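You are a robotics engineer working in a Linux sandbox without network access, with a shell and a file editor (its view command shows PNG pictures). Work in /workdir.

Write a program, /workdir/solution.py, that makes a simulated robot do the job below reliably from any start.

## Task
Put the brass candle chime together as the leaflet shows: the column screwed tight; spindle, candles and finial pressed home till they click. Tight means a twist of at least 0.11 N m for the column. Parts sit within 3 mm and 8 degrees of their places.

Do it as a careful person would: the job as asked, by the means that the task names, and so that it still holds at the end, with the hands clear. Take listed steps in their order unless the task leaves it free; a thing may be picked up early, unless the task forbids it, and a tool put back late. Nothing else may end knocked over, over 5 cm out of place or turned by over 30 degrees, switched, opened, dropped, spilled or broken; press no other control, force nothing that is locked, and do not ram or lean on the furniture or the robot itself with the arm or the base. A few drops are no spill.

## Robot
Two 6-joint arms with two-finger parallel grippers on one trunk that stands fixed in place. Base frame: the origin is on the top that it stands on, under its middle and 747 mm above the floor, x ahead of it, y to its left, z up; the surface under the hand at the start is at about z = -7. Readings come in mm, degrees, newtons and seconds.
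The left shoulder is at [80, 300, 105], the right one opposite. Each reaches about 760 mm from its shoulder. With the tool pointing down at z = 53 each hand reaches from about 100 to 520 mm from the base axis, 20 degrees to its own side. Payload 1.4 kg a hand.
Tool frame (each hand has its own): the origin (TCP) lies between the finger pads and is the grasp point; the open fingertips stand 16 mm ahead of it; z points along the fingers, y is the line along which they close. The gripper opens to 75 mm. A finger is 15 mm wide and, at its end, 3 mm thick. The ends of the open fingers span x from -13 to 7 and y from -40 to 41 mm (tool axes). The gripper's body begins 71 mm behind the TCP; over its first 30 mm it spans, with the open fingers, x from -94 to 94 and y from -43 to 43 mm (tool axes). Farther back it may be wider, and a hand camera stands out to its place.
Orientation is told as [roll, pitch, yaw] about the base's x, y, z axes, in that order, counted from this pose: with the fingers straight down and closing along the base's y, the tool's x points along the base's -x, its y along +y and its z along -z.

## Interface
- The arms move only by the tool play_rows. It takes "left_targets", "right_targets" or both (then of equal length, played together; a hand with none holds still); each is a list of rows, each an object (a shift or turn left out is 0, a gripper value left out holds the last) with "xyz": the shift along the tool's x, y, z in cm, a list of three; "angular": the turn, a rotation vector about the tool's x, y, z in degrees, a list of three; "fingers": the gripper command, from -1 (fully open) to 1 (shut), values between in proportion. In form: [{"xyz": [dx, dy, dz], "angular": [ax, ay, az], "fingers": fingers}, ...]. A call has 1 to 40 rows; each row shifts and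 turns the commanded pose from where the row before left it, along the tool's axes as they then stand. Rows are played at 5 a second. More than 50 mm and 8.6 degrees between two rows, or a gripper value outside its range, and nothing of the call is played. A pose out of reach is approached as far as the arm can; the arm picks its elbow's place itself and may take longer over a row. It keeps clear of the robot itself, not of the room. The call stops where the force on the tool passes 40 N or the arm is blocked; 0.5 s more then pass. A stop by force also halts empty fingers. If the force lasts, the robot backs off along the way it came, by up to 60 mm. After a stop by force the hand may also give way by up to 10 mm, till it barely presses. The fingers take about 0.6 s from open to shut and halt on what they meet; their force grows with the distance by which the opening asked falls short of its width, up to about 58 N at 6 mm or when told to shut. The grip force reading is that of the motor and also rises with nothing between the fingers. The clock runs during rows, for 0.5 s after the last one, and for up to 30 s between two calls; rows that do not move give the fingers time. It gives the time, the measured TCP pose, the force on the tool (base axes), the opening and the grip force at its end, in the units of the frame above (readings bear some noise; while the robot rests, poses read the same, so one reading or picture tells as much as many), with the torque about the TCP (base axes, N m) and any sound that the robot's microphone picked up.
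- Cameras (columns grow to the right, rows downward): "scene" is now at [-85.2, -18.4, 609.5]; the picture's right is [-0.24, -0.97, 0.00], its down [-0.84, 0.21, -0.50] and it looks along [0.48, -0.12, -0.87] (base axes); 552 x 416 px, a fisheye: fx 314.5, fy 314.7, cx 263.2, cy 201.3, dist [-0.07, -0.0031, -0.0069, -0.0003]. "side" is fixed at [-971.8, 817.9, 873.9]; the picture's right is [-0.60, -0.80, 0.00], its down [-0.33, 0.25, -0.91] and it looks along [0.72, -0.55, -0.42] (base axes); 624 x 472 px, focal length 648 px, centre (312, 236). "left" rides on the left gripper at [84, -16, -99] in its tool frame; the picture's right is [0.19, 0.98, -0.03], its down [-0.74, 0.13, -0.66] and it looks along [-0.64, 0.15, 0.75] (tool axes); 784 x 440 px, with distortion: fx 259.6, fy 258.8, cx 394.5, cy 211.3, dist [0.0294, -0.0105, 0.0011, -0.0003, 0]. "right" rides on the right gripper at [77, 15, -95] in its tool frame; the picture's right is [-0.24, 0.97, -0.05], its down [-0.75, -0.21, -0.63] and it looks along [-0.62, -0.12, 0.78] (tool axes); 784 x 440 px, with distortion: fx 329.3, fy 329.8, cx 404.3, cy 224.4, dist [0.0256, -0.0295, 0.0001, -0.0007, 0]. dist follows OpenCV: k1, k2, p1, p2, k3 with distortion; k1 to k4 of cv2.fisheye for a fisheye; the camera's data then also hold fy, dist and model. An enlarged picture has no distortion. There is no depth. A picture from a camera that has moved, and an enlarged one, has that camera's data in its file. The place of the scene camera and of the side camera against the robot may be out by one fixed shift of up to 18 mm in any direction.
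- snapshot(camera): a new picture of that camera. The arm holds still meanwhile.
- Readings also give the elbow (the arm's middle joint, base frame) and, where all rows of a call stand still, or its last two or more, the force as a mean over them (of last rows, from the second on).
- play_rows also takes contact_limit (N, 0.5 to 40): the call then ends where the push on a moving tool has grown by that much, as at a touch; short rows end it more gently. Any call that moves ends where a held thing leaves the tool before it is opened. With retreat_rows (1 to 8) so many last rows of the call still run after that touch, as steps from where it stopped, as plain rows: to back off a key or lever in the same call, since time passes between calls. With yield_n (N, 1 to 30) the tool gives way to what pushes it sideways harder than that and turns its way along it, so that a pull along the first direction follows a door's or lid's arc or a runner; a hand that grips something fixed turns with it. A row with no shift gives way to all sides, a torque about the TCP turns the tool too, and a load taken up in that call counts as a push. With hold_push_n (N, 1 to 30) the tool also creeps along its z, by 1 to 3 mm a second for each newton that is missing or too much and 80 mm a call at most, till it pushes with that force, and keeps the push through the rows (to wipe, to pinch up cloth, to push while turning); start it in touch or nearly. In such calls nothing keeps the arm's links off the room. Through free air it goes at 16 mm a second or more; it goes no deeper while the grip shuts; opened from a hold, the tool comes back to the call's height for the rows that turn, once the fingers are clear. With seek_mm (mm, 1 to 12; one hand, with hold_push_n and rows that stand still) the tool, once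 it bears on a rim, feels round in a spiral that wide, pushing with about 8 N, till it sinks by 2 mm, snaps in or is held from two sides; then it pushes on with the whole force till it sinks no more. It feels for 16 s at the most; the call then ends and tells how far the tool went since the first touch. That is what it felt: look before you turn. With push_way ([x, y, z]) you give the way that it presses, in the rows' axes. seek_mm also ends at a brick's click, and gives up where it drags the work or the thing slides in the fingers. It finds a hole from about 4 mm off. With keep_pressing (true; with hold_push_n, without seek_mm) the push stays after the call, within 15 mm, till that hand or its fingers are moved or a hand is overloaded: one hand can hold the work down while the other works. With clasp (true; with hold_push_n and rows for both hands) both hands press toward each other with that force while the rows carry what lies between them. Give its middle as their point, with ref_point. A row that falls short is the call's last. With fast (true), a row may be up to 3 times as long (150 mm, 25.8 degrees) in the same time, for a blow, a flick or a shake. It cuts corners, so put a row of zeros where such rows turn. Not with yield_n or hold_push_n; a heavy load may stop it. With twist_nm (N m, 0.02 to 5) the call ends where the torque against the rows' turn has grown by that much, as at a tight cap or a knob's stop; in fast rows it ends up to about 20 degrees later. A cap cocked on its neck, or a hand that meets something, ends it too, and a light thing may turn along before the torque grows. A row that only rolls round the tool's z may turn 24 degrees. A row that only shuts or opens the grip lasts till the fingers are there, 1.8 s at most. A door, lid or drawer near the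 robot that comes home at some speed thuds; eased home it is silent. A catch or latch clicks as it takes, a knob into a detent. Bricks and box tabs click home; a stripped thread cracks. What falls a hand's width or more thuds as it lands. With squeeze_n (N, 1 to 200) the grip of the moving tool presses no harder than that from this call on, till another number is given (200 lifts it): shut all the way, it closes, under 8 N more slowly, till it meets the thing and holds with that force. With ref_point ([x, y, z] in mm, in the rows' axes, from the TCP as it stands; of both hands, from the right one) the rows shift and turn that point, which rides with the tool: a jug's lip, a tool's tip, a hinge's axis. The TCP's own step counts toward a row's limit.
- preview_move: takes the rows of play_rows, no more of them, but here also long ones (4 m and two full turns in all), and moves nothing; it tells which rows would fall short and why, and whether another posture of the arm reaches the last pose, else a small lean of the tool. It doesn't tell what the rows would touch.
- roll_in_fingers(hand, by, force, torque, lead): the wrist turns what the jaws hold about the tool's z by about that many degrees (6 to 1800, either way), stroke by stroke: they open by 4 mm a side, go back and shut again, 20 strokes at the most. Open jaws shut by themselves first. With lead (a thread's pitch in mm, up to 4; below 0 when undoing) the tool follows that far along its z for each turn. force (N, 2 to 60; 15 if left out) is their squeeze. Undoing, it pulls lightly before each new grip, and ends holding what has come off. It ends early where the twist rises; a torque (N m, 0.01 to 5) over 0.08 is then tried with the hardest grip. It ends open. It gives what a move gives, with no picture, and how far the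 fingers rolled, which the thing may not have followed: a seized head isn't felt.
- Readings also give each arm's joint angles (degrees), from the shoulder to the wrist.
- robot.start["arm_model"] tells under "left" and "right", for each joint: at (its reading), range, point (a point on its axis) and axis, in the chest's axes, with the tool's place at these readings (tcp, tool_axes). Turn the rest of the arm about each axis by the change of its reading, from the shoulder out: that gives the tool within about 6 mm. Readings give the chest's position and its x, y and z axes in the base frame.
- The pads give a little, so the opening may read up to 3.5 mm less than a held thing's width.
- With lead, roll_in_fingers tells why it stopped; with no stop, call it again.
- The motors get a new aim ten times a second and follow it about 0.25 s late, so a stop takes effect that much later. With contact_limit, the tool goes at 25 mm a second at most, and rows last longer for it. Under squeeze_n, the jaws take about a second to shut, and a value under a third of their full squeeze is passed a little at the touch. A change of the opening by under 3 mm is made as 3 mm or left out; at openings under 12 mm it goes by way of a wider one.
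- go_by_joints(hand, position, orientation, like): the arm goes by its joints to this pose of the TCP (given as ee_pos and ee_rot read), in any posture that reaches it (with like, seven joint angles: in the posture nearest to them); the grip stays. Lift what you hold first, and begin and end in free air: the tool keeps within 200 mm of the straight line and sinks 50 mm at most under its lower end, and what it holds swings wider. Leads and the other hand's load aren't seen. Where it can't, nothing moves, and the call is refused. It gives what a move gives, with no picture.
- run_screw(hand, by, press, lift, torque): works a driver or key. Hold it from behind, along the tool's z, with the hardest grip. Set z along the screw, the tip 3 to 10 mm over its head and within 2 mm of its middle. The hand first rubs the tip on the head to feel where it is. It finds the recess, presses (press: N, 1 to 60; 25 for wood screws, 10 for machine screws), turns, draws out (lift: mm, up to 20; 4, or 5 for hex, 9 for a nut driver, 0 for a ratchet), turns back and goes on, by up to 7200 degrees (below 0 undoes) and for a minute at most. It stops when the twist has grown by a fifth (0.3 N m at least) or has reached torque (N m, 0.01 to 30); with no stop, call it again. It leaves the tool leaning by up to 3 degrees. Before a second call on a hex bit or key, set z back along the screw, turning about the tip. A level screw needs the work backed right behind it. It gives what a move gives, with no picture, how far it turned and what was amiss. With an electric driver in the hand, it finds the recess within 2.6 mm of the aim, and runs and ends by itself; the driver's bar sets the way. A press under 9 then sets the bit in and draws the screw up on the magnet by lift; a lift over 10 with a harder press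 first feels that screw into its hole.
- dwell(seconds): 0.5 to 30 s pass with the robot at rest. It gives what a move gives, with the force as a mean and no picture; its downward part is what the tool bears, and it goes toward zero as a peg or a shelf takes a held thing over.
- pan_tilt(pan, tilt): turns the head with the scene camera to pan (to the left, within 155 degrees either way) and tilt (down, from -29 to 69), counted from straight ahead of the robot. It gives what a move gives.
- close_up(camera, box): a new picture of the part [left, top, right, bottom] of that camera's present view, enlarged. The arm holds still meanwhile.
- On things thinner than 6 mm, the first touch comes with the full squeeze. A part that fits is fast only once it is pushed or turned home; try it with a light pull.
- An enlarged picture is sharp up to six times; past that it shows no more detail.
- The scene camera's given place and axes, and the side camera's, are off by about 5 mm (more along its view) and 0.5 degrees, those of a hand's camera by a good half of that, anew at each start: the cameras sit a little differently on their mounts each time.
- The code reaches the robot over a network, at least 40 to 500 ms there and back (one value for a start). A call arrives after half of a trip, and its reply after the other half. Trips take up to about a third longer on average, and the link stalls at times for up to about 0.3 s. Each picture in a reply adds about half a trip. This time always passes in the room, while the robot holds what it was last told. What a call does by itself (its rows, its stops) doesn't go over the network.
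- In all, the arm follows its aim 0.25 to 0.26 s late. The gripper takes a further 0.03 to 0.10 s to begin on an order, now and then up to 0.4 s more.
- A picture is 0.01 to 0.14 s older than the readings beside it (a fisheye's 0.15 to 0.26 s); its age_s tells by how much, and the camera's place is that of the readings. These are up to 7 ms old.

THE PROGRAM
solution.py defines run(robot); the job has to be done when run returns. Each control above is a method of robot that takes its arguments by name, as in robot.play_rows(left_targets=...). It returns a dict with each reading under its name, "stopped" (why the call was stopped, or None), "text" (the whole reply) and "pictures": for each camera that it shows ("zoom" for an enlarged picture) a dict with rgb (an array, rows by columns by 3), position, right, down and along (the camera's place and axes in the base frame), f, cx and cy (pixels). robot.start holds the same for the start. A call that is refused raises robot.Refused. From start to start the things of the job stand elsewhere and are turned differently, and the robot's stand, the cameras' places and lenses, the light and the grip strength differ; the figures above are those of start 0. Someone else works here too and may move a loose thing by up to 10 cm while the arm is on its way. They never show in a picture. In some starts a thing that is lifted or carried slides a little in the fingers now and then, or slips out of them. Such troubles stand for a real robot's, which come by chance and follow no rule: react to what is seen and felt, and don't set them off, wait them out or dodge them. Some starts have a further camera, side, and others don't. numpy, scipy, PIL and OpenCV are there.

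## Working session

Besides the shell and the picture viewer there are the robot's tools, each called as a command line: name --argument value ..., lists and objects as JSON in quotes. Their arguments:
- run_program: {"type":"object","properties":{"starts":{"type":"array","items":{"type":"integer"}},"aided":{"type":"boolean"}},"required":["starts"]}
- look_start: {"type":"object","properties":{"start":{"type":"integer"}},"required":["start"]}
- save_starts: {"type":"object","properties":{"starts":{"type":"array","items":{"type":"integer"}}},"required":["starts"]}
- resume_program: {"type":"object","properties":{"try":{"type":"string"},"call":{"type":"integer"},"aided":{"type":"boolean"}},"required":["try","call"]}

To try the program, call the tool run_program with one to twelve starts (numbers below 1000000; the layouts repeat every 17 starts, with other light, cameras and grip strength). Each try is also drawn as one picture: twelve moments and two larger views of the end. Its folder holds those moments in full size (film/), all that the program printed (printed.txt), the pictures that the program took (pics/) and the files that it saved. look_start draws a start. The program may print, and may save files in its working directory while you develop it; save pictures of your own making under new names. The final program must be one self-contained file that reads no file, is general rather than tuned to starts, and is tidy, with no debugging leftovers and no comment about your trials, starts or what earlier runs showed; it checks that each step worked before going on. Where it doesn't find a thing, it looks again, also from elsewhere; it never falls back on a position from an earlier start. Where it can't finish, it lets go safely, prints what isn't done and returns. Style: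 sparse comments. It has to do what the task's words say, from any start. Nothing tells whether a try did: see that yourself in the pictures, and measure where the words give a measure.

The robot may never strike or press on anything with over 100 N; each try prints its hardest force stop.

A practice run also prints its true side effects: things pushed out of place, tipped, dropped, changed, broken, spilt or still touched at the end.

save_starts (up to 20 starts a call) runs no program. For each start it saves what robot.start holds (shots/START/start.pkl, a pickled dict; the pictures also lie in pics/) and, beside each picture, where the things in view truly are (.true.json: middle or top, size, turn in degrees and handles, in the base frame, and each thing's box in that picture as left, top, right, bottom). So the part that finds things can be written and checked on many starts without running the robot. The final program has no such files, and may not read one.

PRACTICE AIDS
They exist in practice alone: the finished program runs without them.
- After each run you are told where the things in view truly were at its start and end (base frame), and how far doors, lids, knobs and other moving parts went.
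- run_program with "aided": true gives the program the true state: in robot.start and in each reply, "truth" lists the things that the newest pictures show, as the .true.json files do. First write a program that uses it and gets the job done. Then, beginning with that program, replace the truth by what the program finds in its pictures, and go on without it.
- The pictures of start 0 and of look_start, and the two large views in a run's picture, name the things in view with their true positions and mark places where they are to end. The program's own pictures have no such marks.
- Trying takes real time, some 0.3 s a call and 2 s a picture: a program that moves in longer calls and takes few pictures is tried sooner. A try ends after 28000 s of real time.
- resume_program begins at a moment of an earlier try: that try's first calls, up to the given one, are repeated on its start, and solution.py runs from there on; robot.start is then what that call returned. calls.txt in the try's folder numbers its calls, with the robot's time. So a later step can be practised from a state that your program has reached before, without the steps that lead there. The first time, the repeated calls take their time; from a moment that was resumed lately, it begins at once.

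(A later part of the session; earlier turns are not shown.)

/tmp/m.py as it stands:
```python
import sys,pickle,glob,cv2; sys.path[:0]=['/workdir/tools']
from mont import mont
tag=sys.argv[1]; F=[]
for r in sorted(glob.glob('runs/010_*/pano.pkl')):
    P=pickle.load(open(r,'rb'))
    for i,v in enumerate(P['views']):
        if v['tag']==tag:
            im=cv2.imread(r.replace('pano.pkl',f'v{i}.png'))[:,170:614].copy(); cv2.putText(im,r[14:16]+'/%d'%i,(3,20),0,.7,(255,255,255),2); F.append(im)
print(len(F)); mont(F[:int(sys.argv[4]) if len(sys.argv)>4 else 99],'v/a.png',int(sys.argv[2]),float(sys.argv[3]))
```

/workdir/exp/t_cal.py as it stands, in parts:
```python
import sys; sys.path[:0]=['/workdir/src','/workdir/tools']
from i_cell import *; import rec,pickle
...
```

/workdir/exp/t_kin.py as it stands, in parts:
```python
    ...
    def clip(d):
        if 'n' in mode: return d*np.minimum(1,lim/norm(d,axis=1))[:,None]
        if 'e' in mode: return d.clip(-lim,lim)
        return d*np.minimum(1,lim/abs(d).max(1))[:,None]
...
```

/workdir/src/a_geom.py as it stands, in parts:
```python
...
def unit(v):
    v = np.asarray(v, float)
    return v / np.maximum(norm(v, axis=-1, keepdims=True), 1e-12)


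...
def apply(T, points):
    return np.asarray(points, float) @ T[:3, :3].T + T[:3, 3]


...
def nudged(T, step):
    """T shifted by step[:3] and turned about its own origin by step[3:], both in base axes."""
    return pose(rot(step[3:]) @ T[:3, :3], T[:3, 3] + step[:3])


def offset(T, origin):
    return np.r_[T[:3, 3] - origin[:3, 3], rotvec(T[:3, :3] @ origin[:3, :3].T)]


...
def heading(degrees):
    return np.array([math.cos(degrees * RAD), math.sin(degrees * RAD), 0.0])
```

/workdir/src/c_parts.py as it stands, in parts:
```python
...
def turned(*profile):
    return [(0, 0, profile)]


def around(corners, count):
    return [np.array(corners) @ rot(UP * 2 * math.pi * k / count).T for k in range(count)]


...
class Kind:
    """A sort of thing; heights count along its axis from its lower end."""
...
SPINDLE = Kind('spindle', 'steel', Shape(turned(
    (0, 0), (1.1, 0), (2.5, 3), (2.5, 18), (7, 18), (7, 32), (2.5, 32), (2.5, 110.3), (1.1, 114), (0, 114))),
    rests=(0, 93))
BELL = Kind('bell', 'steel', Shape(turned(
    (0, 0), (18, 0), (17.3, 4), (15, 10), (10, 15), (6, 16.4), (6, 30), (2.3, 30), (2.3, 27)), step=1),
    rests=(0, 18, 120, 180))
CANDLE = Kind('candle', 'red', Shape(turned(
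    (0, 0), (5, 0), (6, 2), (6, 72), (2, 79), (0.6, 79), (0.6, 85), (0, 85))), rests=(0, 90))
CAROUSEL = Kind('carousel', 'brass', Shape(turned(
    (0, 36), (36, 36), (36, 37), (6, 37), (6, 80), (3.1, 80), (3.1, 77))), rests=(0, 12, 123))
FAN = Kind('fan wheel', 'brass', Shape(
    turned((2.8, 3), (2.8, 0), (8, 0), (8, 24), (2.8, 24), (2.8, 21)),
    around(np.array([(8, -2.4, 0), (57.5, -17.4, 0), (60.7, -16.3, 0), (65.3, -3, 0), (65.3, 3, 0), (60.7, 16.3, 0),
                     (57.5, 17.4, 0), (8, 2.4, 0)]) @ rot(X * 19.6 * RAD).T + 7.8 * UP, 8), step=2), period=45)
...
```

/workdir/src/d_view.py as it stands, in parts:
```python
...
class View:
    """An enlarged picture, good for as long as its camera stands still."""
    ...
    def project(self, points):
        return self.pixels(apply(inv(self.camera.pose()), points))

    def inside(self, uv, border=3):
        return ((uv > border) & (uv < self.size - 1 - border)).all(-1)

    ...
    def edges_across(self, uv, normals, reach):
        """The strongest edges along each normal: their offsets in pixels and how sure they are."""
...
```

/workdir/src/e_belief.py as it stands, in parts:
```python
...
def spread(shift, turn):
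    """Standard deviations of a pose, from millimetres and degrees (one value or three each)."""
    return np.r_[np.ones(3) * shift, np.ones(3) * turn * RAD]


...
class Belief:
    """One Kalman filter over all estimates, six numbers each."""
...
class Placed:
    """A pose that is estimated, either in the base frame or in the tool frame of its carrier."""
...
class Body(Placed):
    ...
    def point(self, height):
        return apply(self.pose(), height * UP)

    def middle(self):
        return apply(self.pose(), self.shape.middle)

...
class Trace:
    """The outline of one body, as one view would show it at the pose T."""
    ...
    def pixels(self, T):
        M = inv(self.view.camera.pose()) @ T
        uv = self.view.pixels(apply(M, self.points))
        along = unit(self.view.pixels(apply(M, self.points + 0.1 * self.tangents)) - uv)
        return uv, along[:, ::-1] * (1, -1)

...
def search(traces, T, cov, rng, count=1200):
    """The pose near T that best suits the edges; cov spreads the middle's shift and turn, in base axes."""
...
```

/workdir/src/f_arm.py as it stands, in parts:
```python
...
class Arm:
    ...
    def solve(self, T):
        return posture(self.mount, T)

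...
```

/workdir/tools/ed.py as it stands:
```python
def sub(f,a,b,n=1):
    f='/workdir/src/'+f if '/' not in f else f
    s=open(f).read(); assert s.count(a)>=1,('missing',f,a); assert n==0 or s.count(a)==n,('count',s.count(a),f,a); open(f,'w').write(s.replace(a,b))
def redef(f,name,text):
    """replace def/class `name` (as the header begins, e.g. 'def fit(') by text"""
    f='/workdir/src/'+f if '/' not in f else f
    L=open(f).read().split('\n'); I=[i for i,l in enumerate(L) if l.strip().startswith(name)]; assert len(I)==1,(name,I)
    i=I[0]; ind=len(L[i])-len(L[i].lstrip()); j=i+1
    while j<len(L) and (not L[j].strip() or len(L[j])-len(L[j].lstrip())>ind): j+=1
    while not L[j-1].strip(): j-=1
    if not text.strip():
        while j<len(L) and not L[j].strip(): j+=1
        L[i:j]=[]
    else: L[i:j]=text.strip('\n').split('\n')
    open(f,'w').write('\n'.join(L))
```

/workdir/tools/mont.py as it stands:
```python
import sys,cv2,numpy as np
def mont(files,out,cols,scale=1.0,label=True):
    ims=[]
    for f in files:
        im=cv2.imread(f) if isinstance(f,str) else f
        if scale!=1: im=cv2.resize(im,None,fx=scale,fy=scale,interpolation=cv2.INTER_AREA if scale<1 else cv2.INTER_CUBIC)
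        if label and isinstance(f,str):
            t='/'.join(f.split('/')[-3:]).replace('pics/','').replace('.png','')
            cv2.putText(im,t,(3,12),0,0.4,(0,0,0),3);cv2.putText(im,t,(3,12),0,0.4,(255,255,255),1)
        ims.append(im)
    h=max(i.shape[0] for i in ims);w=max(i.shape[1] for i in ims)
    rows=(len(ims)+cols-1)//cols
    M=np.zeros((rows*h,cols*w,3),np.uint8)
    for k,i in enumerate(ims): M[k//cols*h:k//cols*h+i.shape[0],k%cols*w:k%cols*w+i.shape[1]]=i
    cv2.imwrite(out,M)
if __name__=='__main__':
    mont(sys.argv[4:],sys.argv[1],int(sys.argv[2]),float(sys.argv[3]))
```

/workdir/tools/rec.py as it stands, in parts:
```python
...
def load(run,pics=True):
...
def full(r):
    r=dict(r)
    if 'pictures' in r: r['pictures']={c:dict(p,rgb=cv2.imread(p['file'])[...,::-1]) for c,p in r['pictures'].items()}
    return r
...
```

View /workdir/v/a.png

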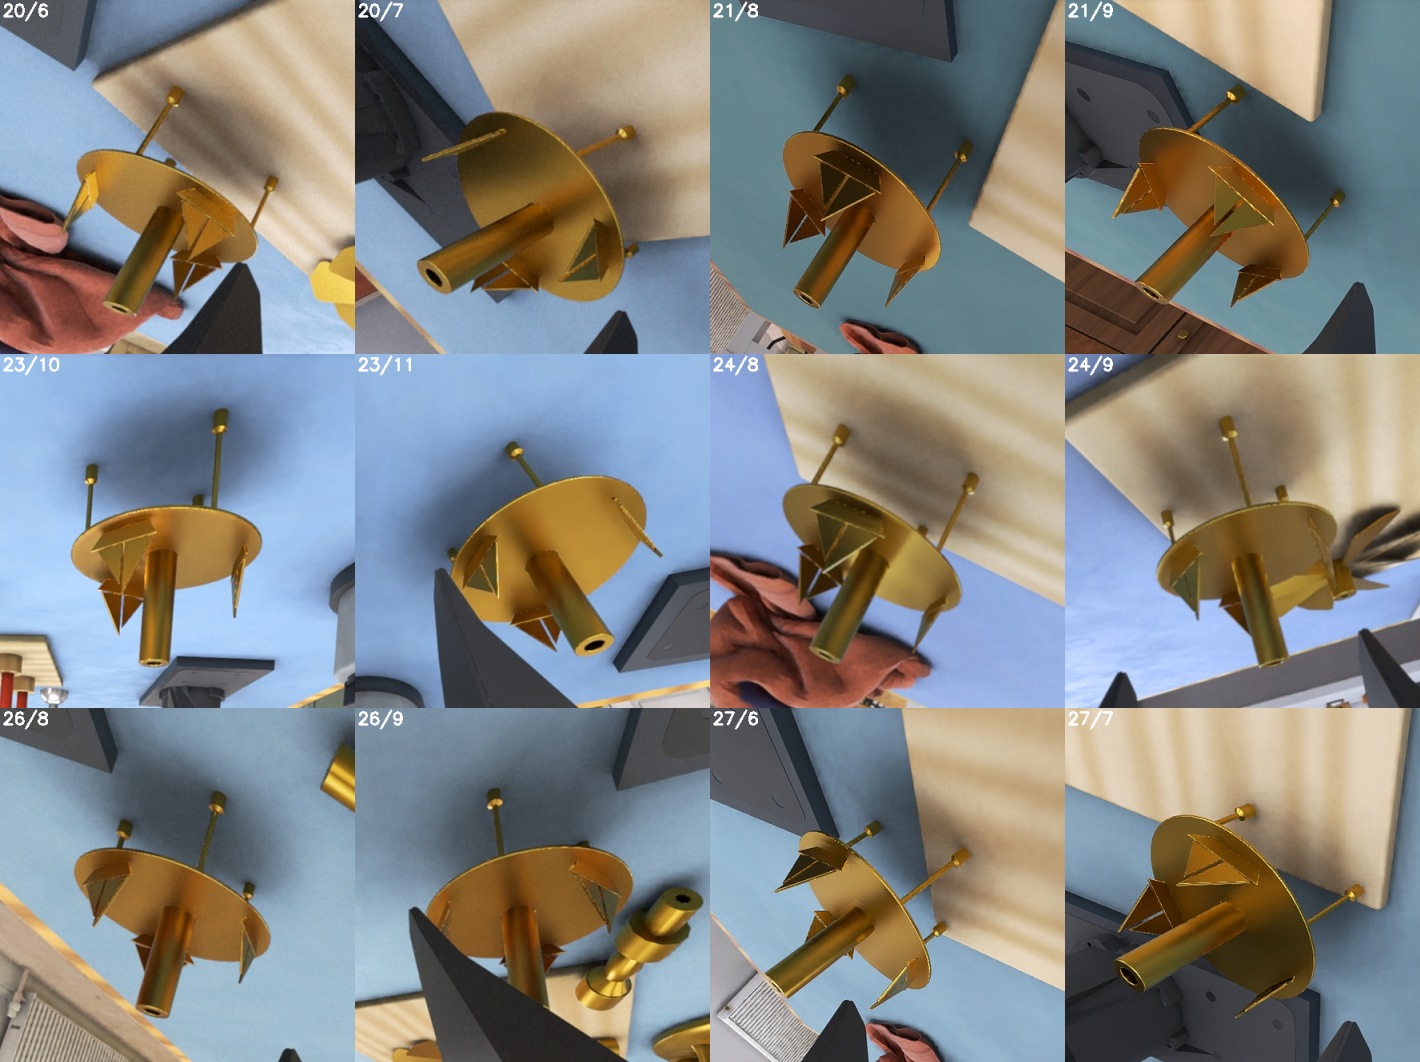

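```bash
cd /workdir; python3 /tmp/m.py bell 6 0.55 6; cp v/a.png v/b1.png; python3 /tmp/m.py candle 6 0.55 6; cp v/a.png v/b2.png; python3 /tmp/m.py spindle 6 0.55 6; cp v/a.png v/b3.png; python3 tools/mont.py v/a.png 1 1 v/b1.png v/b2.png v/b3.png; python3 - <<'E'
import pickle
P=pickle.load(open('/workdir/runs/010_start23/pano.pkl','rb'))
for t in P['truth']:
    if abs(t['centre'][2])<200 and t['centre'][0]<700: print(t)
E
```

```text
28
8
18
{'name': 'chime base', 'centre': [343.0, 39.0, 41.0], 'size': [164.0, 164.0, 100.0], 'yaw': -85.0, 'tilt': 0, 'foot_top_z': [-9.0, 91.0]}
{'name': 'boat carousel', 'centre': [168.0, -93.0, 31.0], 'size': [72.0, 72.0, 80.0], 'yaw': 157.0, 'tilt': 0, 'foot_top_z': [-9.0, 71.0]}
{'name': 'fan wheel', 'centre': [420.0, -307.0, 11.0], 'size': [130.0, 130.0, 24.0], 'yaw': 98.0, 'tilt': 0, 'foot_top_z': [-1.0, 23.0]}
{'name': 'bell', 'centre': [214.0, 386.0, 6.0], 'size': [38.0, 36.0, 30.0], 'yaw': -151.0, 'tilt': 0, 'foot_top_z': [-9.0, 21.0]}
{'name': 'bell', 'centre': [381.0, 146.0, 12.0], 'size': [38.0, 36.0, 30.0], 'yaw': 27.0, 'tilt': 21, 'foot_top_z': [-11.0, 35.0]}
{'name': 'column', 'centre': [455.0, -86.0, 3.0], 'size': [25.0, 25.0, 85.0], 'yaw': -140.0, 'tilt': 89, 'foot_top_z': [-12.0, 19.0]}
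{'name': 'spindle', 'centre': [423.0, -184.0, 56.0], 'size': [14.0, 14.0, 114.0], 'yaw': -77.0, 'tilt': 0, 'foot_top_z': [-1.0, 113.0]}
{'name': 'finial', 'centre': [289.0, -294.0, 8.0], 'size': [19.0, 19.0, 36.0], 'yaw': 101.0, 'tilt': 84, 'foot_top_z': [-6.0, 23.0]}
{'name': 'chime candle', 'centre': [248.0, 278.0, 42.0], 'size': [12.0, 12.0, 85.0], 'yaw': -94.0, 'tilt': 0, 'foot_top_z': [-1.0, 84.0]}
{'name': 'chime candle', 'centre': [311.0, 263.0, 42.0], 'size': [12.0, 12.0, 85.0], 'yaw': 35.0, 'tilt': 0, 'foot_top_z': [-1.0, 84.0]}
{'name': 'chime candle', 'centre': [256.0, 188.0, 42.0], 'size': [12.0, 12.0, 85.0], 'yaw': 143.0, 'tilt': 0, 'foot_top_z': [-1.0, 84.0]}
{'name': 'chime candle', 'centre': [311.0, 183.0, 42.0], 'size': [12.0, 12.0, 85.0], 'yaw': -148.0, 'tilt': 0, 'foot_top_z': [-1.0, 84.0]}
{'name': 'orange t-shirt', 'centre': [275.0, -662.0, 26.0], 'corners': [[340.0, -759.0, 2.0], [373.0, -603.0, -8.0], [226.0, -559.0, -7.0], [192.0, -695.0, -7.0]], 'top_z': 109.0, 'own_corners': [[230.0, -671.0, -6.0], [271.0, -675.0, -8.0], [327.0, -730.0, -8.0], [247.0, -562.0, -8.0]], 'lies_open': 0.2, 'neck': [327.0, -644.0, -2.0]}
{'name': 'yellow napkin', 'centre': [281.0, 656.0, 7.0], 'corners': [[211.0, 598.0, -5.0], [387.0, 609.0, -5.0], [324.0, 750.0, 3.0], [163.0, 693.0, -5.0]], 'top_z': 50.0, 'own_corners': [[163.0, 693.0, -5.0], [204.0, 608.0, -8.0], [344.0, 563.0, -6.0], [309.0, 715.0, -5.0]], 'lies_open': 0.33}
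{'name': 'brass parts board', 'centre': [368.0, -279.0, 3.0], 'size': [260.0, 240.0, 24.0], 'yaw': -77.0, 'tilt': 0, 'foot_top_z': [-9.0, 15.0]}
{'name': 'candle board', 'centre': [322.0, 240.0, 3.0], 'size': [180.0, 220.0, 24.0], 'yaw': -85.0, 'tilt': 0, 'foot_top_z': [-9.0, 15.0]}
{'name': 'leaflet', 'centre': [564.0, 81.0, 124.0], 'size': [420.0, 193.0, 265.0], 'yaw': -84.0, 'tilt': 0, 'foot_top_z': [-9.0, 256.0]}
```

View /workdir/v/a.png

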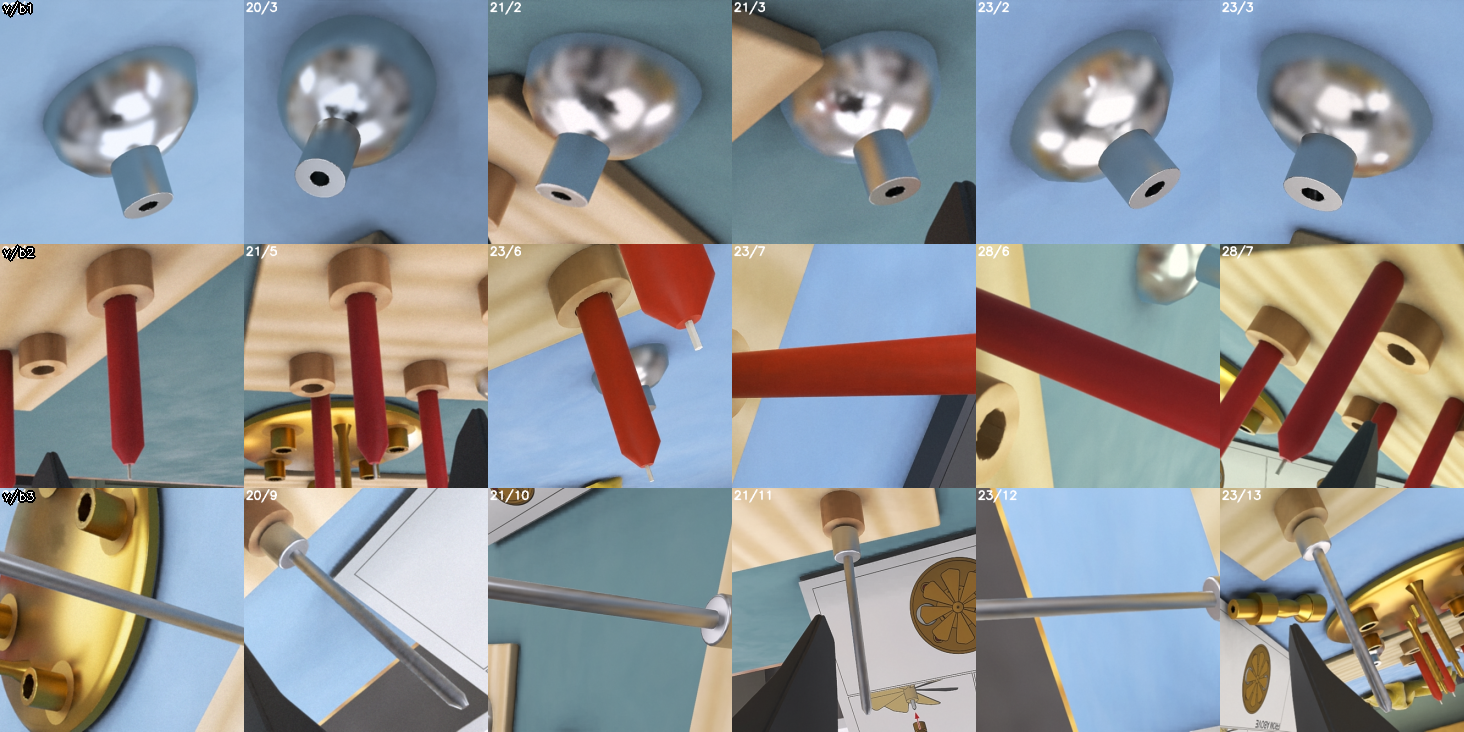

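```bash
cd /workdir; cat > exp/fit2.py <<'E'
import sys,glob,pickle; sys.path[:0]=['/workdir/src','/workdir/tools']
from e_belief import *
from mont import mont
np.set_printoptions(precision=2,suppress=True,linewidth=170)
class Cam:
    def __init__(s,T): s.T=T
    def pose(s): return s.T
class B:
    def __init__(s,sh): s.shape=sh
def runs():
    for r in sorted(glob.glob('runs/010_*/pano.pkl')):
        P=pickle.load(open(r,'rb')); V=[]
        for i,v in enumerate(P['views']):
            w=View(Cam(v['T']),cv2.imread(r.replace('pano.pkl',f'v{i}.png'))[...,::-1],v['f'],v['centre']); w.tag=v['tag']; w.truth=v['truth']; V.append(w)
        pano=View(Cam(P['head']),cv2.imread(r.replace('.pkl','.png'))[...,::-1],P['f'],P['centre'])
        yield r[14:16],P,V,pano
def cont(sh,T,v,C):
    P,t,n,rim=sh.outline(apply(inv(T),C[:3,3]));M=inv(C)@T;u=v.pixels(apply(M,P));d=unit(v.pixels(apply(M,P+0.1*t))-u);return u,d[:,::-1]*(1,-1)
def find(v,u,n,R):
    ok=v.inside(u);u,n=u[ok],n[ok]
    o,s=v.edges_across(u,n,R); sc=s*np.exp(-(o/R)**2); k=sc.argmax(1); r=np.arange(len(u)); ok=s[r,k]>.15
    return (u+o[r,k][:,None]*n)[ok],n[ok]
def fitall(fn,p,objs,Rs=(10,7,5,4,3,2.5,2,2),sig=1.5,upright=False,cs=1):
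    keys=list(p);m=len(keys);xs=np.zeros(m);X_=[np.zeros(6+6*len(V)) for T,V in objs]
    def st(o,x): return nudged(o[0],x[:6]*[1,1,1,.02,.02,.02]),[nudged(v.camera.T,x[6+6*j:12+6*j]*cs*np.array([.7,.7,.7,.003,.003,.003])) for j,v in enumerate(o[1])]
    f=lambda n:np.column_stack([n[:,0]**2-n[:,1]**2,2*n[:,0]*n[:,1]])*8
    for it,R in enumerate(Rs):
        mk=lambda x:fn({k:p[k]+d for k,d in zip(keys,x)})
        sh=mk(xs);shs=[mk(xs+1e-4*d) for d in np.eye(m)]
        H=np.eye(m)*(1e4 if it<2 else 1)/sig**2; g=H@xs; parts=[]; med=[]
        for o,x in zip(objs,X_):
            T,CC=st(o,x);E=[find(v,*cont(sh,T,v,C),R) for v,C in zip(o[1],CC)]
            def res(s,x):
                T,CC=st(o,x);out=[]
                for (e,en),v,C in zip(E,o[1],CC):
                    u,n=cont(s,T,v,C);k=cKDTree(np.hstack([u,f(n)])).query(np.hstack([e,f(en)]))[1];out.append(((e-u[k])*n[k]).sum(1)*np.sign((en*n[k]).sum(1)))
                return np.concatenate(out)
            r=res(sh,x);w=1/(1+(r/(R/4))**2)/4;med.append(np.median(abs(r)))
            A=np.column_stack([np.clip((res(sh,x+1e-4*d)-r)/1e-4,-40,40) for d in np.eye(len(x))]);S=np.column_stack([np.clip((res(s,x)-r)/1e-4,-40,40) for s in shs])
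            pr=np.r_[np.full(6,1e-2),np.ones(len(x)-6)]
            if upright: pr[2:5]=1,100,100
            Haa=np.linalg.inv(A.T@(A*w[:,None])+np.diag(pr));Has=A.T@(S*w[:,None]);ga=A.T@(w*r)+pr*x
            H=H+S.T@(S*w[:,None])-Has.T@Haa@Has;g=g+S.T@(w*r)-Has.T@Haa@ga;parts.append((Haa,Has,ga))
        ds=-np.linalg.solve(H,g);xs+=ds
        for x,(Haa,Has,ga) in zip(X_,parts): x-=Haa@(ga+Has@ds)
    print(fn.__name__,{k:round(float(p[k]+d),2) for k,d in zip(keys,xs)},np.array(med));sh=mk(xs);ims=[];Ts=[]
    for o,x in zip(objs,X_):
        T,CC=st(o,x);Ts.append(T)
        for v,C in zip(o[1],CC):
            im=v.rgb[...,::-1].copy()
            for a in cont(sh,T,v,C)[0]: cv2.circle(im,tuple((a*16).astype(int)),16,(255,0,255),-1,16,4)
            ims.append(im)
    return ims,Ts
def seeds(tag,name,sh,h,yaws=(0,),tilt=1):
    objs=[]
    for n,P,V,pano in runs():
        V=[v for v in V if v.tag==tag]
        for t in P['truth']:
            if t['name'].endswith(name) and t['tilt']<=tilt:
                W=[v for v in V if norm(v.project(np.array(t['centre']))-v.size/2)<110]
                if len(W)<2: continue
                best=[]
                for y in yaws:
                    T=pose(rot(UP*(t['yaw']+y)*RAD),np.array(t['centre'])-h*UP)
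                    best.append((*search([Trace(v,B(sh),T,[]) for v in W],T,np.diag(spread(1.5,(.3,.3,3))**2),np.random.default_rng(0))[::-1],y))
                s,T,y=max(best,key=lambda b:b[0]);print(n,round(s,2),y,end='; ');objs.append((T,W))
    return objs
def carousel(p):
    l=[(0,0,[(0,p['z0']),(36,p['z0']),(36,p['z1']),(p['r'],p['z1']),(p['r'],80),(p['b'],80),(p['b'],77)])]
    for a in (60,180,300): l.append((*(p['L']*heading(a+p['a']))[:2],[(0,0),(p['s'],0),(p['s'],p['sz']),(p['l'],p['sz2']),(p['l'],p['z0'])]))
    x=p['x'];pl=around([(x,-p['h0'],p['z1']),(x,p['h0'],p['z1']),(x,p['h1'],p['hz']),(x,-p['h1'],p['hz'])],3)+around([(x,-p['s0'],p['hz2']),(x,p['s1'],p['hz2']),(x,0,p['top'])],3)
    return Shape(l,pl,step=1.5)
def bell(p): return Shape([(0,0,[(0,0),(p['R'],0),(p['r1'],4),(p['r2'],8),(p['r3'],12),(p['r4'],15),(p['r'],p['z']),(p['r'],30),(p['b'],30),(p['b'],27)])],step=0.8)
def candle(p): return Shape([(0,0,[(0,0),(p['H'],0),(p['H'],p['zh']),(p['R'],p['zh']),(p['R'],p['z1']),(p['r'],p['z2']),(0.6,p['z2']),(0.6,85),(0,85)])],step=1)
def spindle(p): return Shape([(0,0,[(0,0),(p['H'],0),(p['H'],p['zh']),(2,p['zh']),(2,p['z1']),(p['R'],p['z1']),(p['R'],p['z2']),(p['r'],p['z2']),(p['r'],p['z3']),(p['t'],114),(0,114)])],step=1)
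if __name__=='__main__':
    p=dict(z0=35.8,z1=37,r=6,b=3.1,L=31,a=0,s=2.7,sz=6,sz2=8,l=1.2,x=29,h0=8,h1=12,hz=43,hz2=44,s0=9,s1=9,top=62)
    a=fitall(carousel,p,seeds('carousel','carousel',carousel(p),40,(0,30,60,90))[:5],upright=True)[0]
    p=dict(R=18,r1=17.3,r2=16,r3=13.5,r4=10,r=6,z=17,b=2.3)
    b=fitall(bell,p,seeds('bell','bell',bell(p),15)[:8],Rs=(14,10,7,6,5,4,3,3),upright=True)[0]
    p=dict(H=12.5,zh=16,R=6,z1=72,r=2,z2=79)
    c=fitall(candle,p,seeds('candle','candle',candle(p),42.5)[:2],upright=True)[0]
    p=dict(H=10,zh=16,z1=18,R=7,z2=32,r=2.5,z3=110,t=1)
    d=fitall(spindle,p,seeds('spindle','spindle',spindle(p),57,tilt=3)[:6])[0]
    mont(a[:2]+b[:4]+c[:1]+d[:2],'v/a.png',3,.62)
E
time python3 exp/fit2.py
```

```text
20 0.27 30; 21 0.5 30; 23 0.39 30; 24 0.44 30; 26 0.43 30; 28 0.49 30; 31 0.47 30; carousel {'z0': 36.33, 'z1': 36.92, 'r': 5.93, 'b': 2.67, 'L': 30.11, 'a': 0.8, 's': 2.34, 'sz': 5.67, 'sz2': 7.89, 'l': 0.92, 'x': 29.01, 'h0': 8.03, 'h1': 12.37, 'hz': 42.71, 'hz2': 43.47, 's0': 10.26, 's1': 10.4, 'top': 61.76} [0.48 0.44 0.38 0.55 0.42]
20 0.34 0; 21 0.37 0; 23 0.39 0; 24 0.32 0; 24 0.29 0; 26 0.49 0; 26 0.44 0; 28 0.44 0; 28 0.42 0; 29 0.41 0; 29 0.35 0; 31 0.46 0; bell {'R': 19.04, 'r1': 18.26, 'r2': 16.05, 'r3': 14.2, 'r4': 9.68, 'r': 6.0, 'z': 17.07, 'b': 2.22} [0.26 0.28 0.29 0.69 0.34 0.29 0.33 0.42]
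21 0.46 0; 23 0.45 0; 28 0.33 0; 31 0.49 0; candle {'H': 12.88, 'zh': 15.78, 'R': 5.94, 'z1': 72.77, 'r': 1.58, 'z2': 79.8} [0.25 0.15]
20 0.46 0; 21 0.56 0; 23 0.54 0; 24 0.49 0; 26 0.59 0; 27 0.61 0; 28 0.53 0; 29 0.56 0; 31 0.53 0; spindle {'H': 10.89, 'zh': 15.7, 'z1': 17.83, 'R': 6.91, 'z2': 31.59, 'r': 2.49, 'z3': 111.05, 't': 1.12} [0.26 0.14 0.23 0.33 0.2  0.14]
real	0m17.634s
user	0m17.557s
sys	0m0.402s
```

View /workdir/v/a.png

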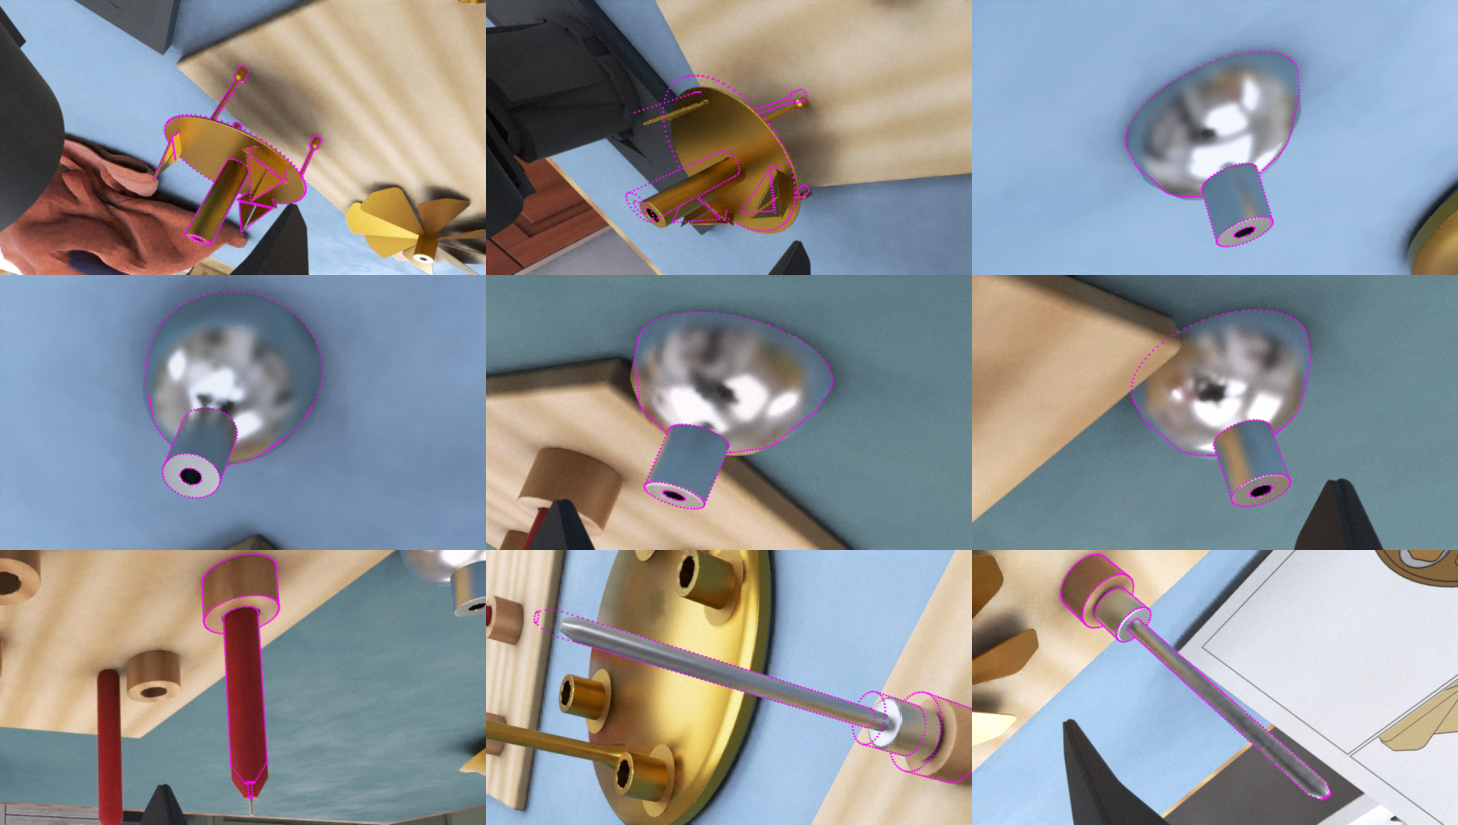

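```bash
cd /workdir; python3 - <<'E'
import sys; sys.path.insert(0,'tools')
from ed import *
sub('c_parts.py',"(0, 0), (18, 0), (17.3, 4), (15, 10), (10, 15), (6, 16.4), (6, 30), (2.3, 30), (2.3, 27)), step=1),",
 "(0, 0), (19, 0), (18.3, 4), (14.2, 12), (9.7, 15), (6, 17), (6, 30), (2.3, 30), (2.3, 27)), step=1),")
sub('c_parts.py',"(0, 0), (5, 0), (6, 2), (6, 72), (2, 79), (0.6, 79), (0.6, 85), (0, 85)","(0, 0), (4.6, 0), (6, 2), (6, 72.8), (1.6, 79.8), (0.6, 79.8), (0.6, 85), (0, 85)")
sub('c_parts.py',"(2.5, 110.3)","(2.5, 111)")
sub('c_parts.py',"""CAROUSEL = Kind('carousel', 'brass', Shape(turned(
    (0, 36), (36, 36), (36, 37), (6, 37), (6, 80), (3.1, 80), (3.1, 77))), rests=(0, 12, 123))""",
"""CAROUSEL = Kind('carousel', 'brass', Shape(
    turned((0, 36), (36, 36), (36, 37), (6, 37), (6, 80), (2.9, 80), (2.9, 77))
    + [(*30 * heading(a)[:2], [(0, 0), (2.4, 0), (2.4, 5.7), (1, 8), (1, 36)]) for a in (60, 180, 300)],
    around([(29, -8, 37), (29, 8, 37), (29, 12.4, 43), (29, 0, 62), (29, -12.4, 43)], 3)),
    period=120, rests=(0, 10, 123))""")
E
cat > exp/t_err.py <<'E'
from fit2 import *
K={'bell':BELL,'candle':CANDLE,'carousel':CAROUSEL,'spindle':SPINDLE}
for n,P,V,pano in runs():
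    print(n)
    for v,m in zip(V,P['views']):
        if v.tag not in K: continue
        k=K[v.tag]; t=min([t for t in P['truth'] if t['name'].endswith(v.tag)],key=lambda t:norm(v.project(np.array(t['centre']))-v.size/2))
        if t['tilt']>3: continue
        R=rot(UP*(t['yaw']+30)*RAD);T=pose(R,np.array(t['centre'])-k.shape.middle[2]*UP)
        bl=Belief(); b=Body(bl,k); b.put(T,spread(5,(1,1,3)))
        cam=Placed(bl,v.camera.T,spread(.01,.001)); v.camera=cam
        G=search([Trace(v,b,T,[])],T,np.diag(spread(3,(.3,.3,3))**2),np.random.default_rng(0),4000)[0]
        tr=[Trace(v,b,G,[])];fit(bl,tr,{b:G})
        print('  ',v.tag[:4],(b.point(k.shape.middle[2])-t['centre'])@cam.pose()[:3,:3],'%.2f'%tr[0].support,m['q'][m['cam']=='right'].round())
E
python3 exp/t_err.py | awk 'NR<=62'; grep root runs/010_start2[013]/log.txt | cut -c1-200
```

```text
20
   bell [1.16 0.57 3.7 ] 0.83 [-37. -40.  55.  52. -31.  81.]
   bell [-2.53 -2.57 -2.24] 0.83 [-64.  -4.  32.  45.  27. -91.]
   caro [-0.02  2.84  5.4 ] 0.70 [ 18. -24.  44.  70. -27.  54.]
   caro [5.03 3.51 4.24] 0.69 [-52.  16.  15.  78.  -5.  65.]
   spin [ 6.83 -0.61 -1.03] 0.83 [-53.  20.  25.  74.  50.  98.]
   spin [-0.03  1.93  3.21] 0.72 [-21. -31.  52.  42.   6.  39.]
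21
   bell [ 0.6  -0.37 -0.9 ] 0.83 [ -3. -21.  49.  65. -45.  74.]
   bell [ 1.16 -0.78  0.61] 0.80 [-58.  15.  13.  75.  23. -71.]
   cand [1.85 3.46 2.36] 0.67 [-73.   5.  16.  57.  36. -55.]
   cand [-0.25  3.59  1.43] 0.69 [-22. -23.  40.  54. -26.  77.]
   caro [-1.29 -0.51  1.93] 0.75 [-20. -12.  39.  81. -40.  66.]
   caro [-0.12  1.04  1.77] 0.75 [-83.  19.  10.  79. -14.  82.]
   spin [ 0.49  0.06 -1.47] 0.75 [-65.  13.  42.  81.  58. 104.]
   spin [-1.28 -0.55  1.63] 0.76 [  9. -33.  46.  41. -11.  24.]
23
   bell [-0.62  0.32 -0.67] 0.82 [ 14.  21.   8.  78.  22. -78.]
   bell [-0.06  0.02 -0.9 ] 0.83 [ 42.  10.  13.  76. -22. 112.]
   cand [ 1.85  5.5  -0.25] 0.72 [-31.  14.   4.  82.  34. -86.]
   cand [ 2.92  0.74 -3.91] 0.73 [ 34.  29.  10.  80. -24. -72.]
   caro [-1.19 -0.82 -0.92] 0.77 [  7. -32.  44.  68.  47. -86.]
   caro [ 1.02 -0.41  0.59] 0.75 [  68.   19.    4.   76.    8. -110.]
   spin [-0.28 -1.09 -0.95] 0.79 [ 61.  15.  23.  57. -40. -21.]
   spin [-0.27  0.14 -1.5 ] 0.65 [ -0.  41. -30.  81.  35. -70.]
24
   bell [ 3.61  0.16 -0.12] 0.75 [-46. -10.  38.  80. -35. 105.]
   bell [-2.44 -0.79  2.53] 0.70 [-98. -54.  66.  33.  33. -61.]
   bell [ 3.14 -1.76  5.04] 0.83 [-63.  19.   8.  20.  20. -10.]
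   bell [ 1.74 -5.11 -2.66] 0.79 [-55.  44. -30.  43. -19. 104.]
   caro [ 0.28 -0.01  2.68] 0.69 [ -9.  -3.  29.  69. -42.  51.]
   caro [-2.46  0.18  2.99] 0.69 [-89. -21.  40.  66.  42. -75.]
   spin [-0.51 -0.03  0.88] 0.75 [-57.  -6.  36.  63.  47. -26.]
   spin [ 0.67 -0.38  0.84] 0.73 [ 29.  10.   8.  73. -33.  67.]
26
   bell [-1.87 -1.27  0.18] 0.71 [-37.  14.  14.  20. -13.  28.]
   bell [-0.58 -1.53 -1.54] 0.81 [-65.  30. -10.  27.  39. -46.]
   bell [ 0.77 -0.52 -0.86] 0.82 [-65.  -2.  29.  60.  55. -89.]
   bell [-0.51  0.01 -1.32] 0.84 [-36. -76.  74.  33.  22.  42.]
   caro [-0.27 -1.48  0.35] 0.75 [  4. -19.  38.  74. -33.  62.]
   caro [-0.31 -1.42 -0.82] 0.53 [-87. -31.  50.  52.  15. -73.]
   spin [-0.46 -0.78 -0.49] 0.73 [-50. -11.  44.  19.  62.  16.]
   spin [ 0.08 -1.1  -0.7 ] 0.73 [ 11.  28. -18.  69. -51.  92.]
27
   spin [ 0.63 -1.26  1.34] 0.77 [-36.  13.  20.  72.  34. -18.]
   spin [ 0.54 -0.96  0.86] 0.80 [ 40.   5.  13.  69. -38.  80.]
28
   bell [ 0.61 -0.73  1.2 ] 0.75 [  5. -13.  40.  37.  28. -30.]
   bell [ 0.65 -1.55 -0.66] 0.81 [ 36.  11.  19.  50. -32. 107.]
   bell [-2.98 -0.54 -2.29] 0.66 [-34.  -9.  35.  70. -53.  76.]
   bell [ 1.28 -1.88 -1.28] 0.83 [-74.  27.  -7.  82.   9. -74.]
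   cand [ 4.94  0.39 -0.13] 0.76 [-46.  12.  31.  73.  55. -30.]
   cand [-2.46  2.54  0.81] 0.76 [ 36.  16.   9.  76. -35.  78.]
   caro [ 0.7  -0.52  0.23] 0.75 [-11.   3.  23.  74.  15. -89.]
   caro [ 0.58 -0.39  0.83] 0.72 [ 59.  12.  22.  76. -18. -98.]
   spin [ 0.82  0.12 -1.11] 0.76 [ 62.  15.  23.  62. -51.   4.]
   spin [ 0.76 -0.59 -0.48] 0.76 [  3.   2.   7.  60.  30. -94.]
29
   bell [ 0.32 -0.77 -0.1 ] 0.83 [ 19.  -6.  39.  48. -35.  69.]
   bell [-0.83 -0.53 -0.34] 0.79 [-16.  23.   2.  59.  20. -41.]
   bell [-0.77 -1.36 -0.28] 0.76 [-43.  19.  12.  31.  24. -49.]
   bell [ 0.08 -1.53  0.14] 0.83 [-17.  26.  -6.  50. -33.  80.]
runs/010_start20/log.txt:25|71|1 left root [-17.15  -2.04   3.    -0.18  -0.4   -0.02] bias [-0.   -0.48  0.17 -4.69  0.88 -0.22] flex [0.   0.03 0.05 0.25 0.48 0.28]
runs/010_start20/log.txt:50|147|4 right root [-19.45  -6.37  -4.44  -0.11  -1.09  -0.07] bias [-0.01  0.59 -1.99 -3.4   0.76  4.99] flex [0.   0.03 0.04 0.31 0.37 0.28]
runs/010_start21/log.txt:24|71|1 left root [-3.19  3.24 -0.03  0.13 -1.02  0.21] bias [ 0.    0.13  0.07 -1.39 -1.28 -0.88] flex [0.   0.03 0.05 0.28 0.46 0.27]
runs/010_start21/log.txt:54|163|3 right root [-10.05   2.51  -0.95  -0.27  -0.6   -0.17] bias [-0.   -0.28 -0.51 -2.38  0.   -2.57] flex [0.   0.03 0.05 0.31 0.41 0.28]
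runs/010_start23/log.txt:26|77|1 left root [ 1.58 -0.06 -0.72  0.13 -0.97  0.19] bias [ 0.    0.22 -0.17 -0.03 -0.77  1.48] flex [0.   0.03 0.05 0.3  0.44 0.28]
runs/010_start23/log.txt:58|166|3 right root [-4.42  6.36  0.13 -0.24 -0.71 -0.39] bias [-0.    0.32 -0.76 -0.89 -0.   -6.57] flex [0.   0.03 0.05 0.3  0.39 0.28]
```

```bash
cd /workdir; cat > exp/t_board.py <<'E'
from fit2 import *
out={'candle board':[],'brass parts board':[]};L=[]
for n,P,V,pano in runs():
    for name in out:
        t=[t for t in P['truth'] if t['name']==name][0]
        T=pose(rot(UP*t['yaw']*RAD),np.array(t['centre'])+12*UP)
        g=np.stack(np.meshgrid(np.arange(-150,150,.5),np.arange(150,-150,-.5),[0.]),-1)[:,:,0]
        uv=pano.project(apply(T,g)).astype(np.float32); out[name].append(cv2.remap(pano.rgb[...,::-1].copy(),uv,None,1))
    t=[t for t in P['truth'] if t['name']=='leaflet'][0]
    T=pose(rot(UP*(t['yaw']+90)*RAD),[*t['centre'][:2],t['foot_top_z'][0]])
    im=pano.rgb[...,::-1].copy(); uv=pano.project(apply(T,[(-96,-210,1),(-96,210,1),(39,210,265),(39,-210,265)]))
    cv2.polylines(im,[uv.round().astype(int)],True,(0,0,255),1); x=int(uv[:,0].min())-30; L.append(im[:500,x:x+600])
ims=[np.median(v,0).astype(np.uint8) for v in out.values()]
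for im in ims:
    for k in range(0,600,100): im[k,::4]=0; im[::4,k]=0
mont(ims+L[:2],'v/a.png',2,1)
E
python3 exp/t_board.py
```

```text
(no output)
```

View /workdir/v/a.png

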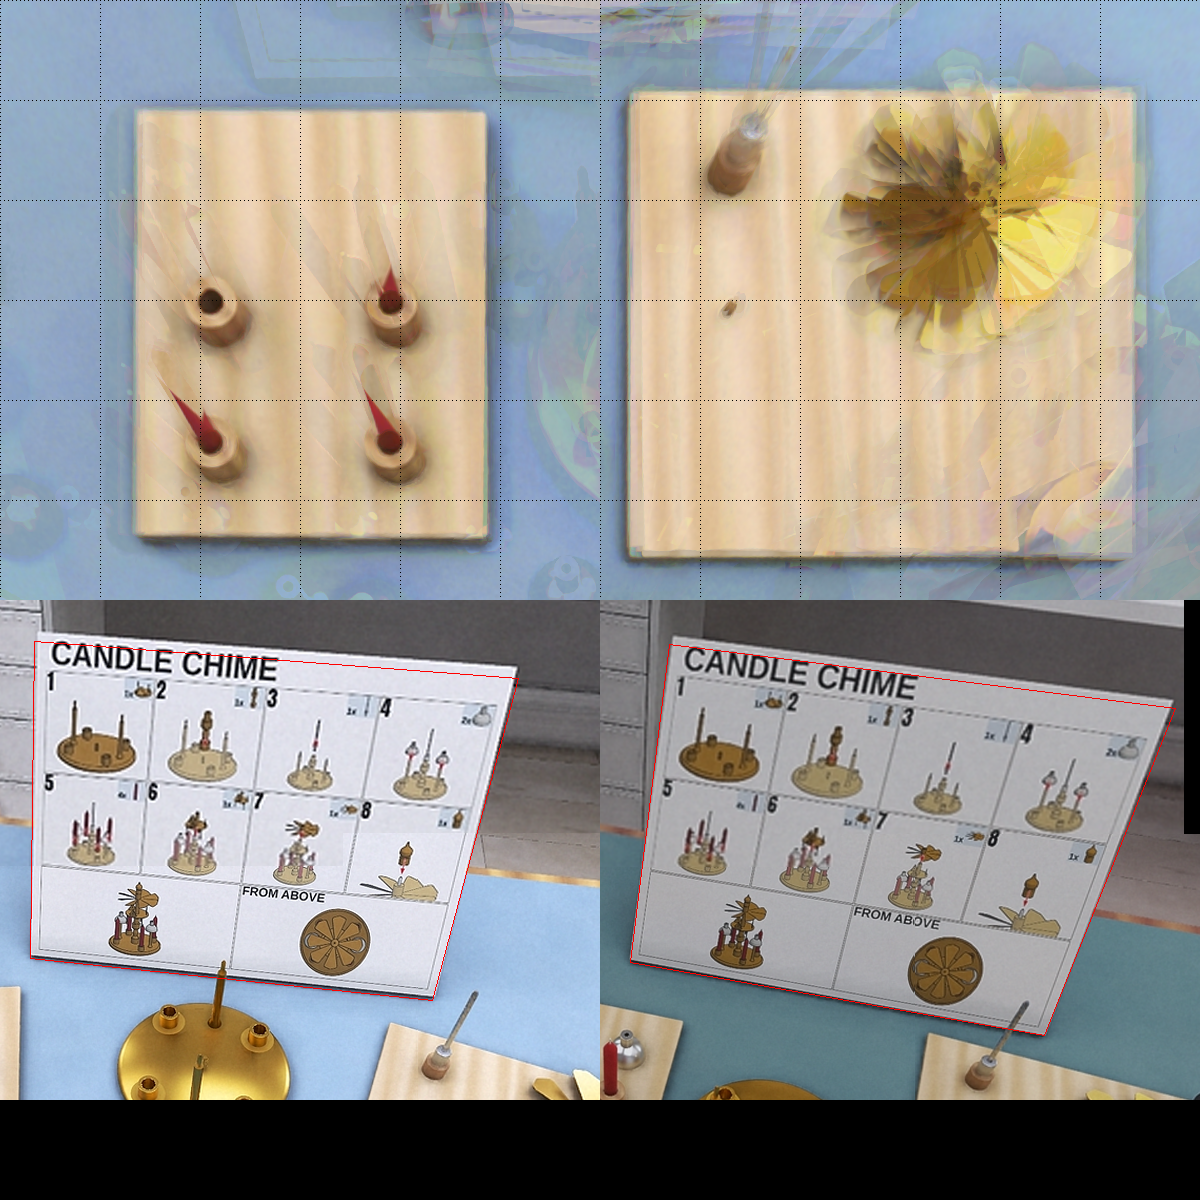

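```bash
cd /workdir; cat > exp/t_leaf.py <<'E'
from fit2 import *
def leaf(p): return Shape(plates=[[(0,-210,p['z0']),(0,210,p['z0']),(p['x'],210,265),(p['x'],-210,265)]],step=8)
objs=[]
for n,P,V,pano in runs():
    t=[t for t in P['truth'] if t['name']=='leaflet'][0]
    objs.append((pose(rot(UP*(t['yaw']+90)*RAD),[*t['centre'][:2],t['foot_top_z'][0]])@pose(p=(-96,0,0)),[pano]))
ims,Ts=fitall(leaf,dict(z0=5,x=150),objs,upright=True,sig=8,cs=.3,Rs=(12,10,10,7,5,4,3,2))
for T,o in zip(Ts,objs): print(offset(T,o[0])[:3])
E
python3 exp/t_leaf.py; cat > exp/t_col.py <<'E'
from fit2 import *
ims=[]
for n in sys.argv[1:]:
    rgb=cv2.imread(glob.glob(f'runs/*_start{n}/pano.png')[-1])[...,::-1]; v=View(None,rgb,1,(0,0)); c=v.colours
    m=c['brass'][...,None]*(0,255,255)+c['red'][...,None]*(0,0,255)+c['wood'][...,None]*(0,110,0)+c['steel'][...,None]*(255,0,0)+c['paper'][...,None]*(0,90,90)
    ims+=[rgb[180:,150:1480,::-1].copy(),m.clip(0,255).astype(np.uint8)[180:,150:1480]]
mont(ims,'v/a.png',2,.5)
E
python3 exp/t_col.py 21 27 30 32
```

```text
leaf {'z0': 5.2, 'x': 150.14} [0.06 0.08 0.07 0.07 0.08 0.07 0.06 0.06 0.06]
[ 0.31 -0.46  0.98]
[-1.54  1.38  0.31]
[-2.02 -0.01  0.37]
[-0.48  0.13 -0.5 ]
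[-1.62  0.06  0.16]
[-0.88 -0.29 -0.73]
[-1.64 -0.06  0.33]
[-1.8  -0.03 -0.19]
[-0.45  0.29  0.25]
```

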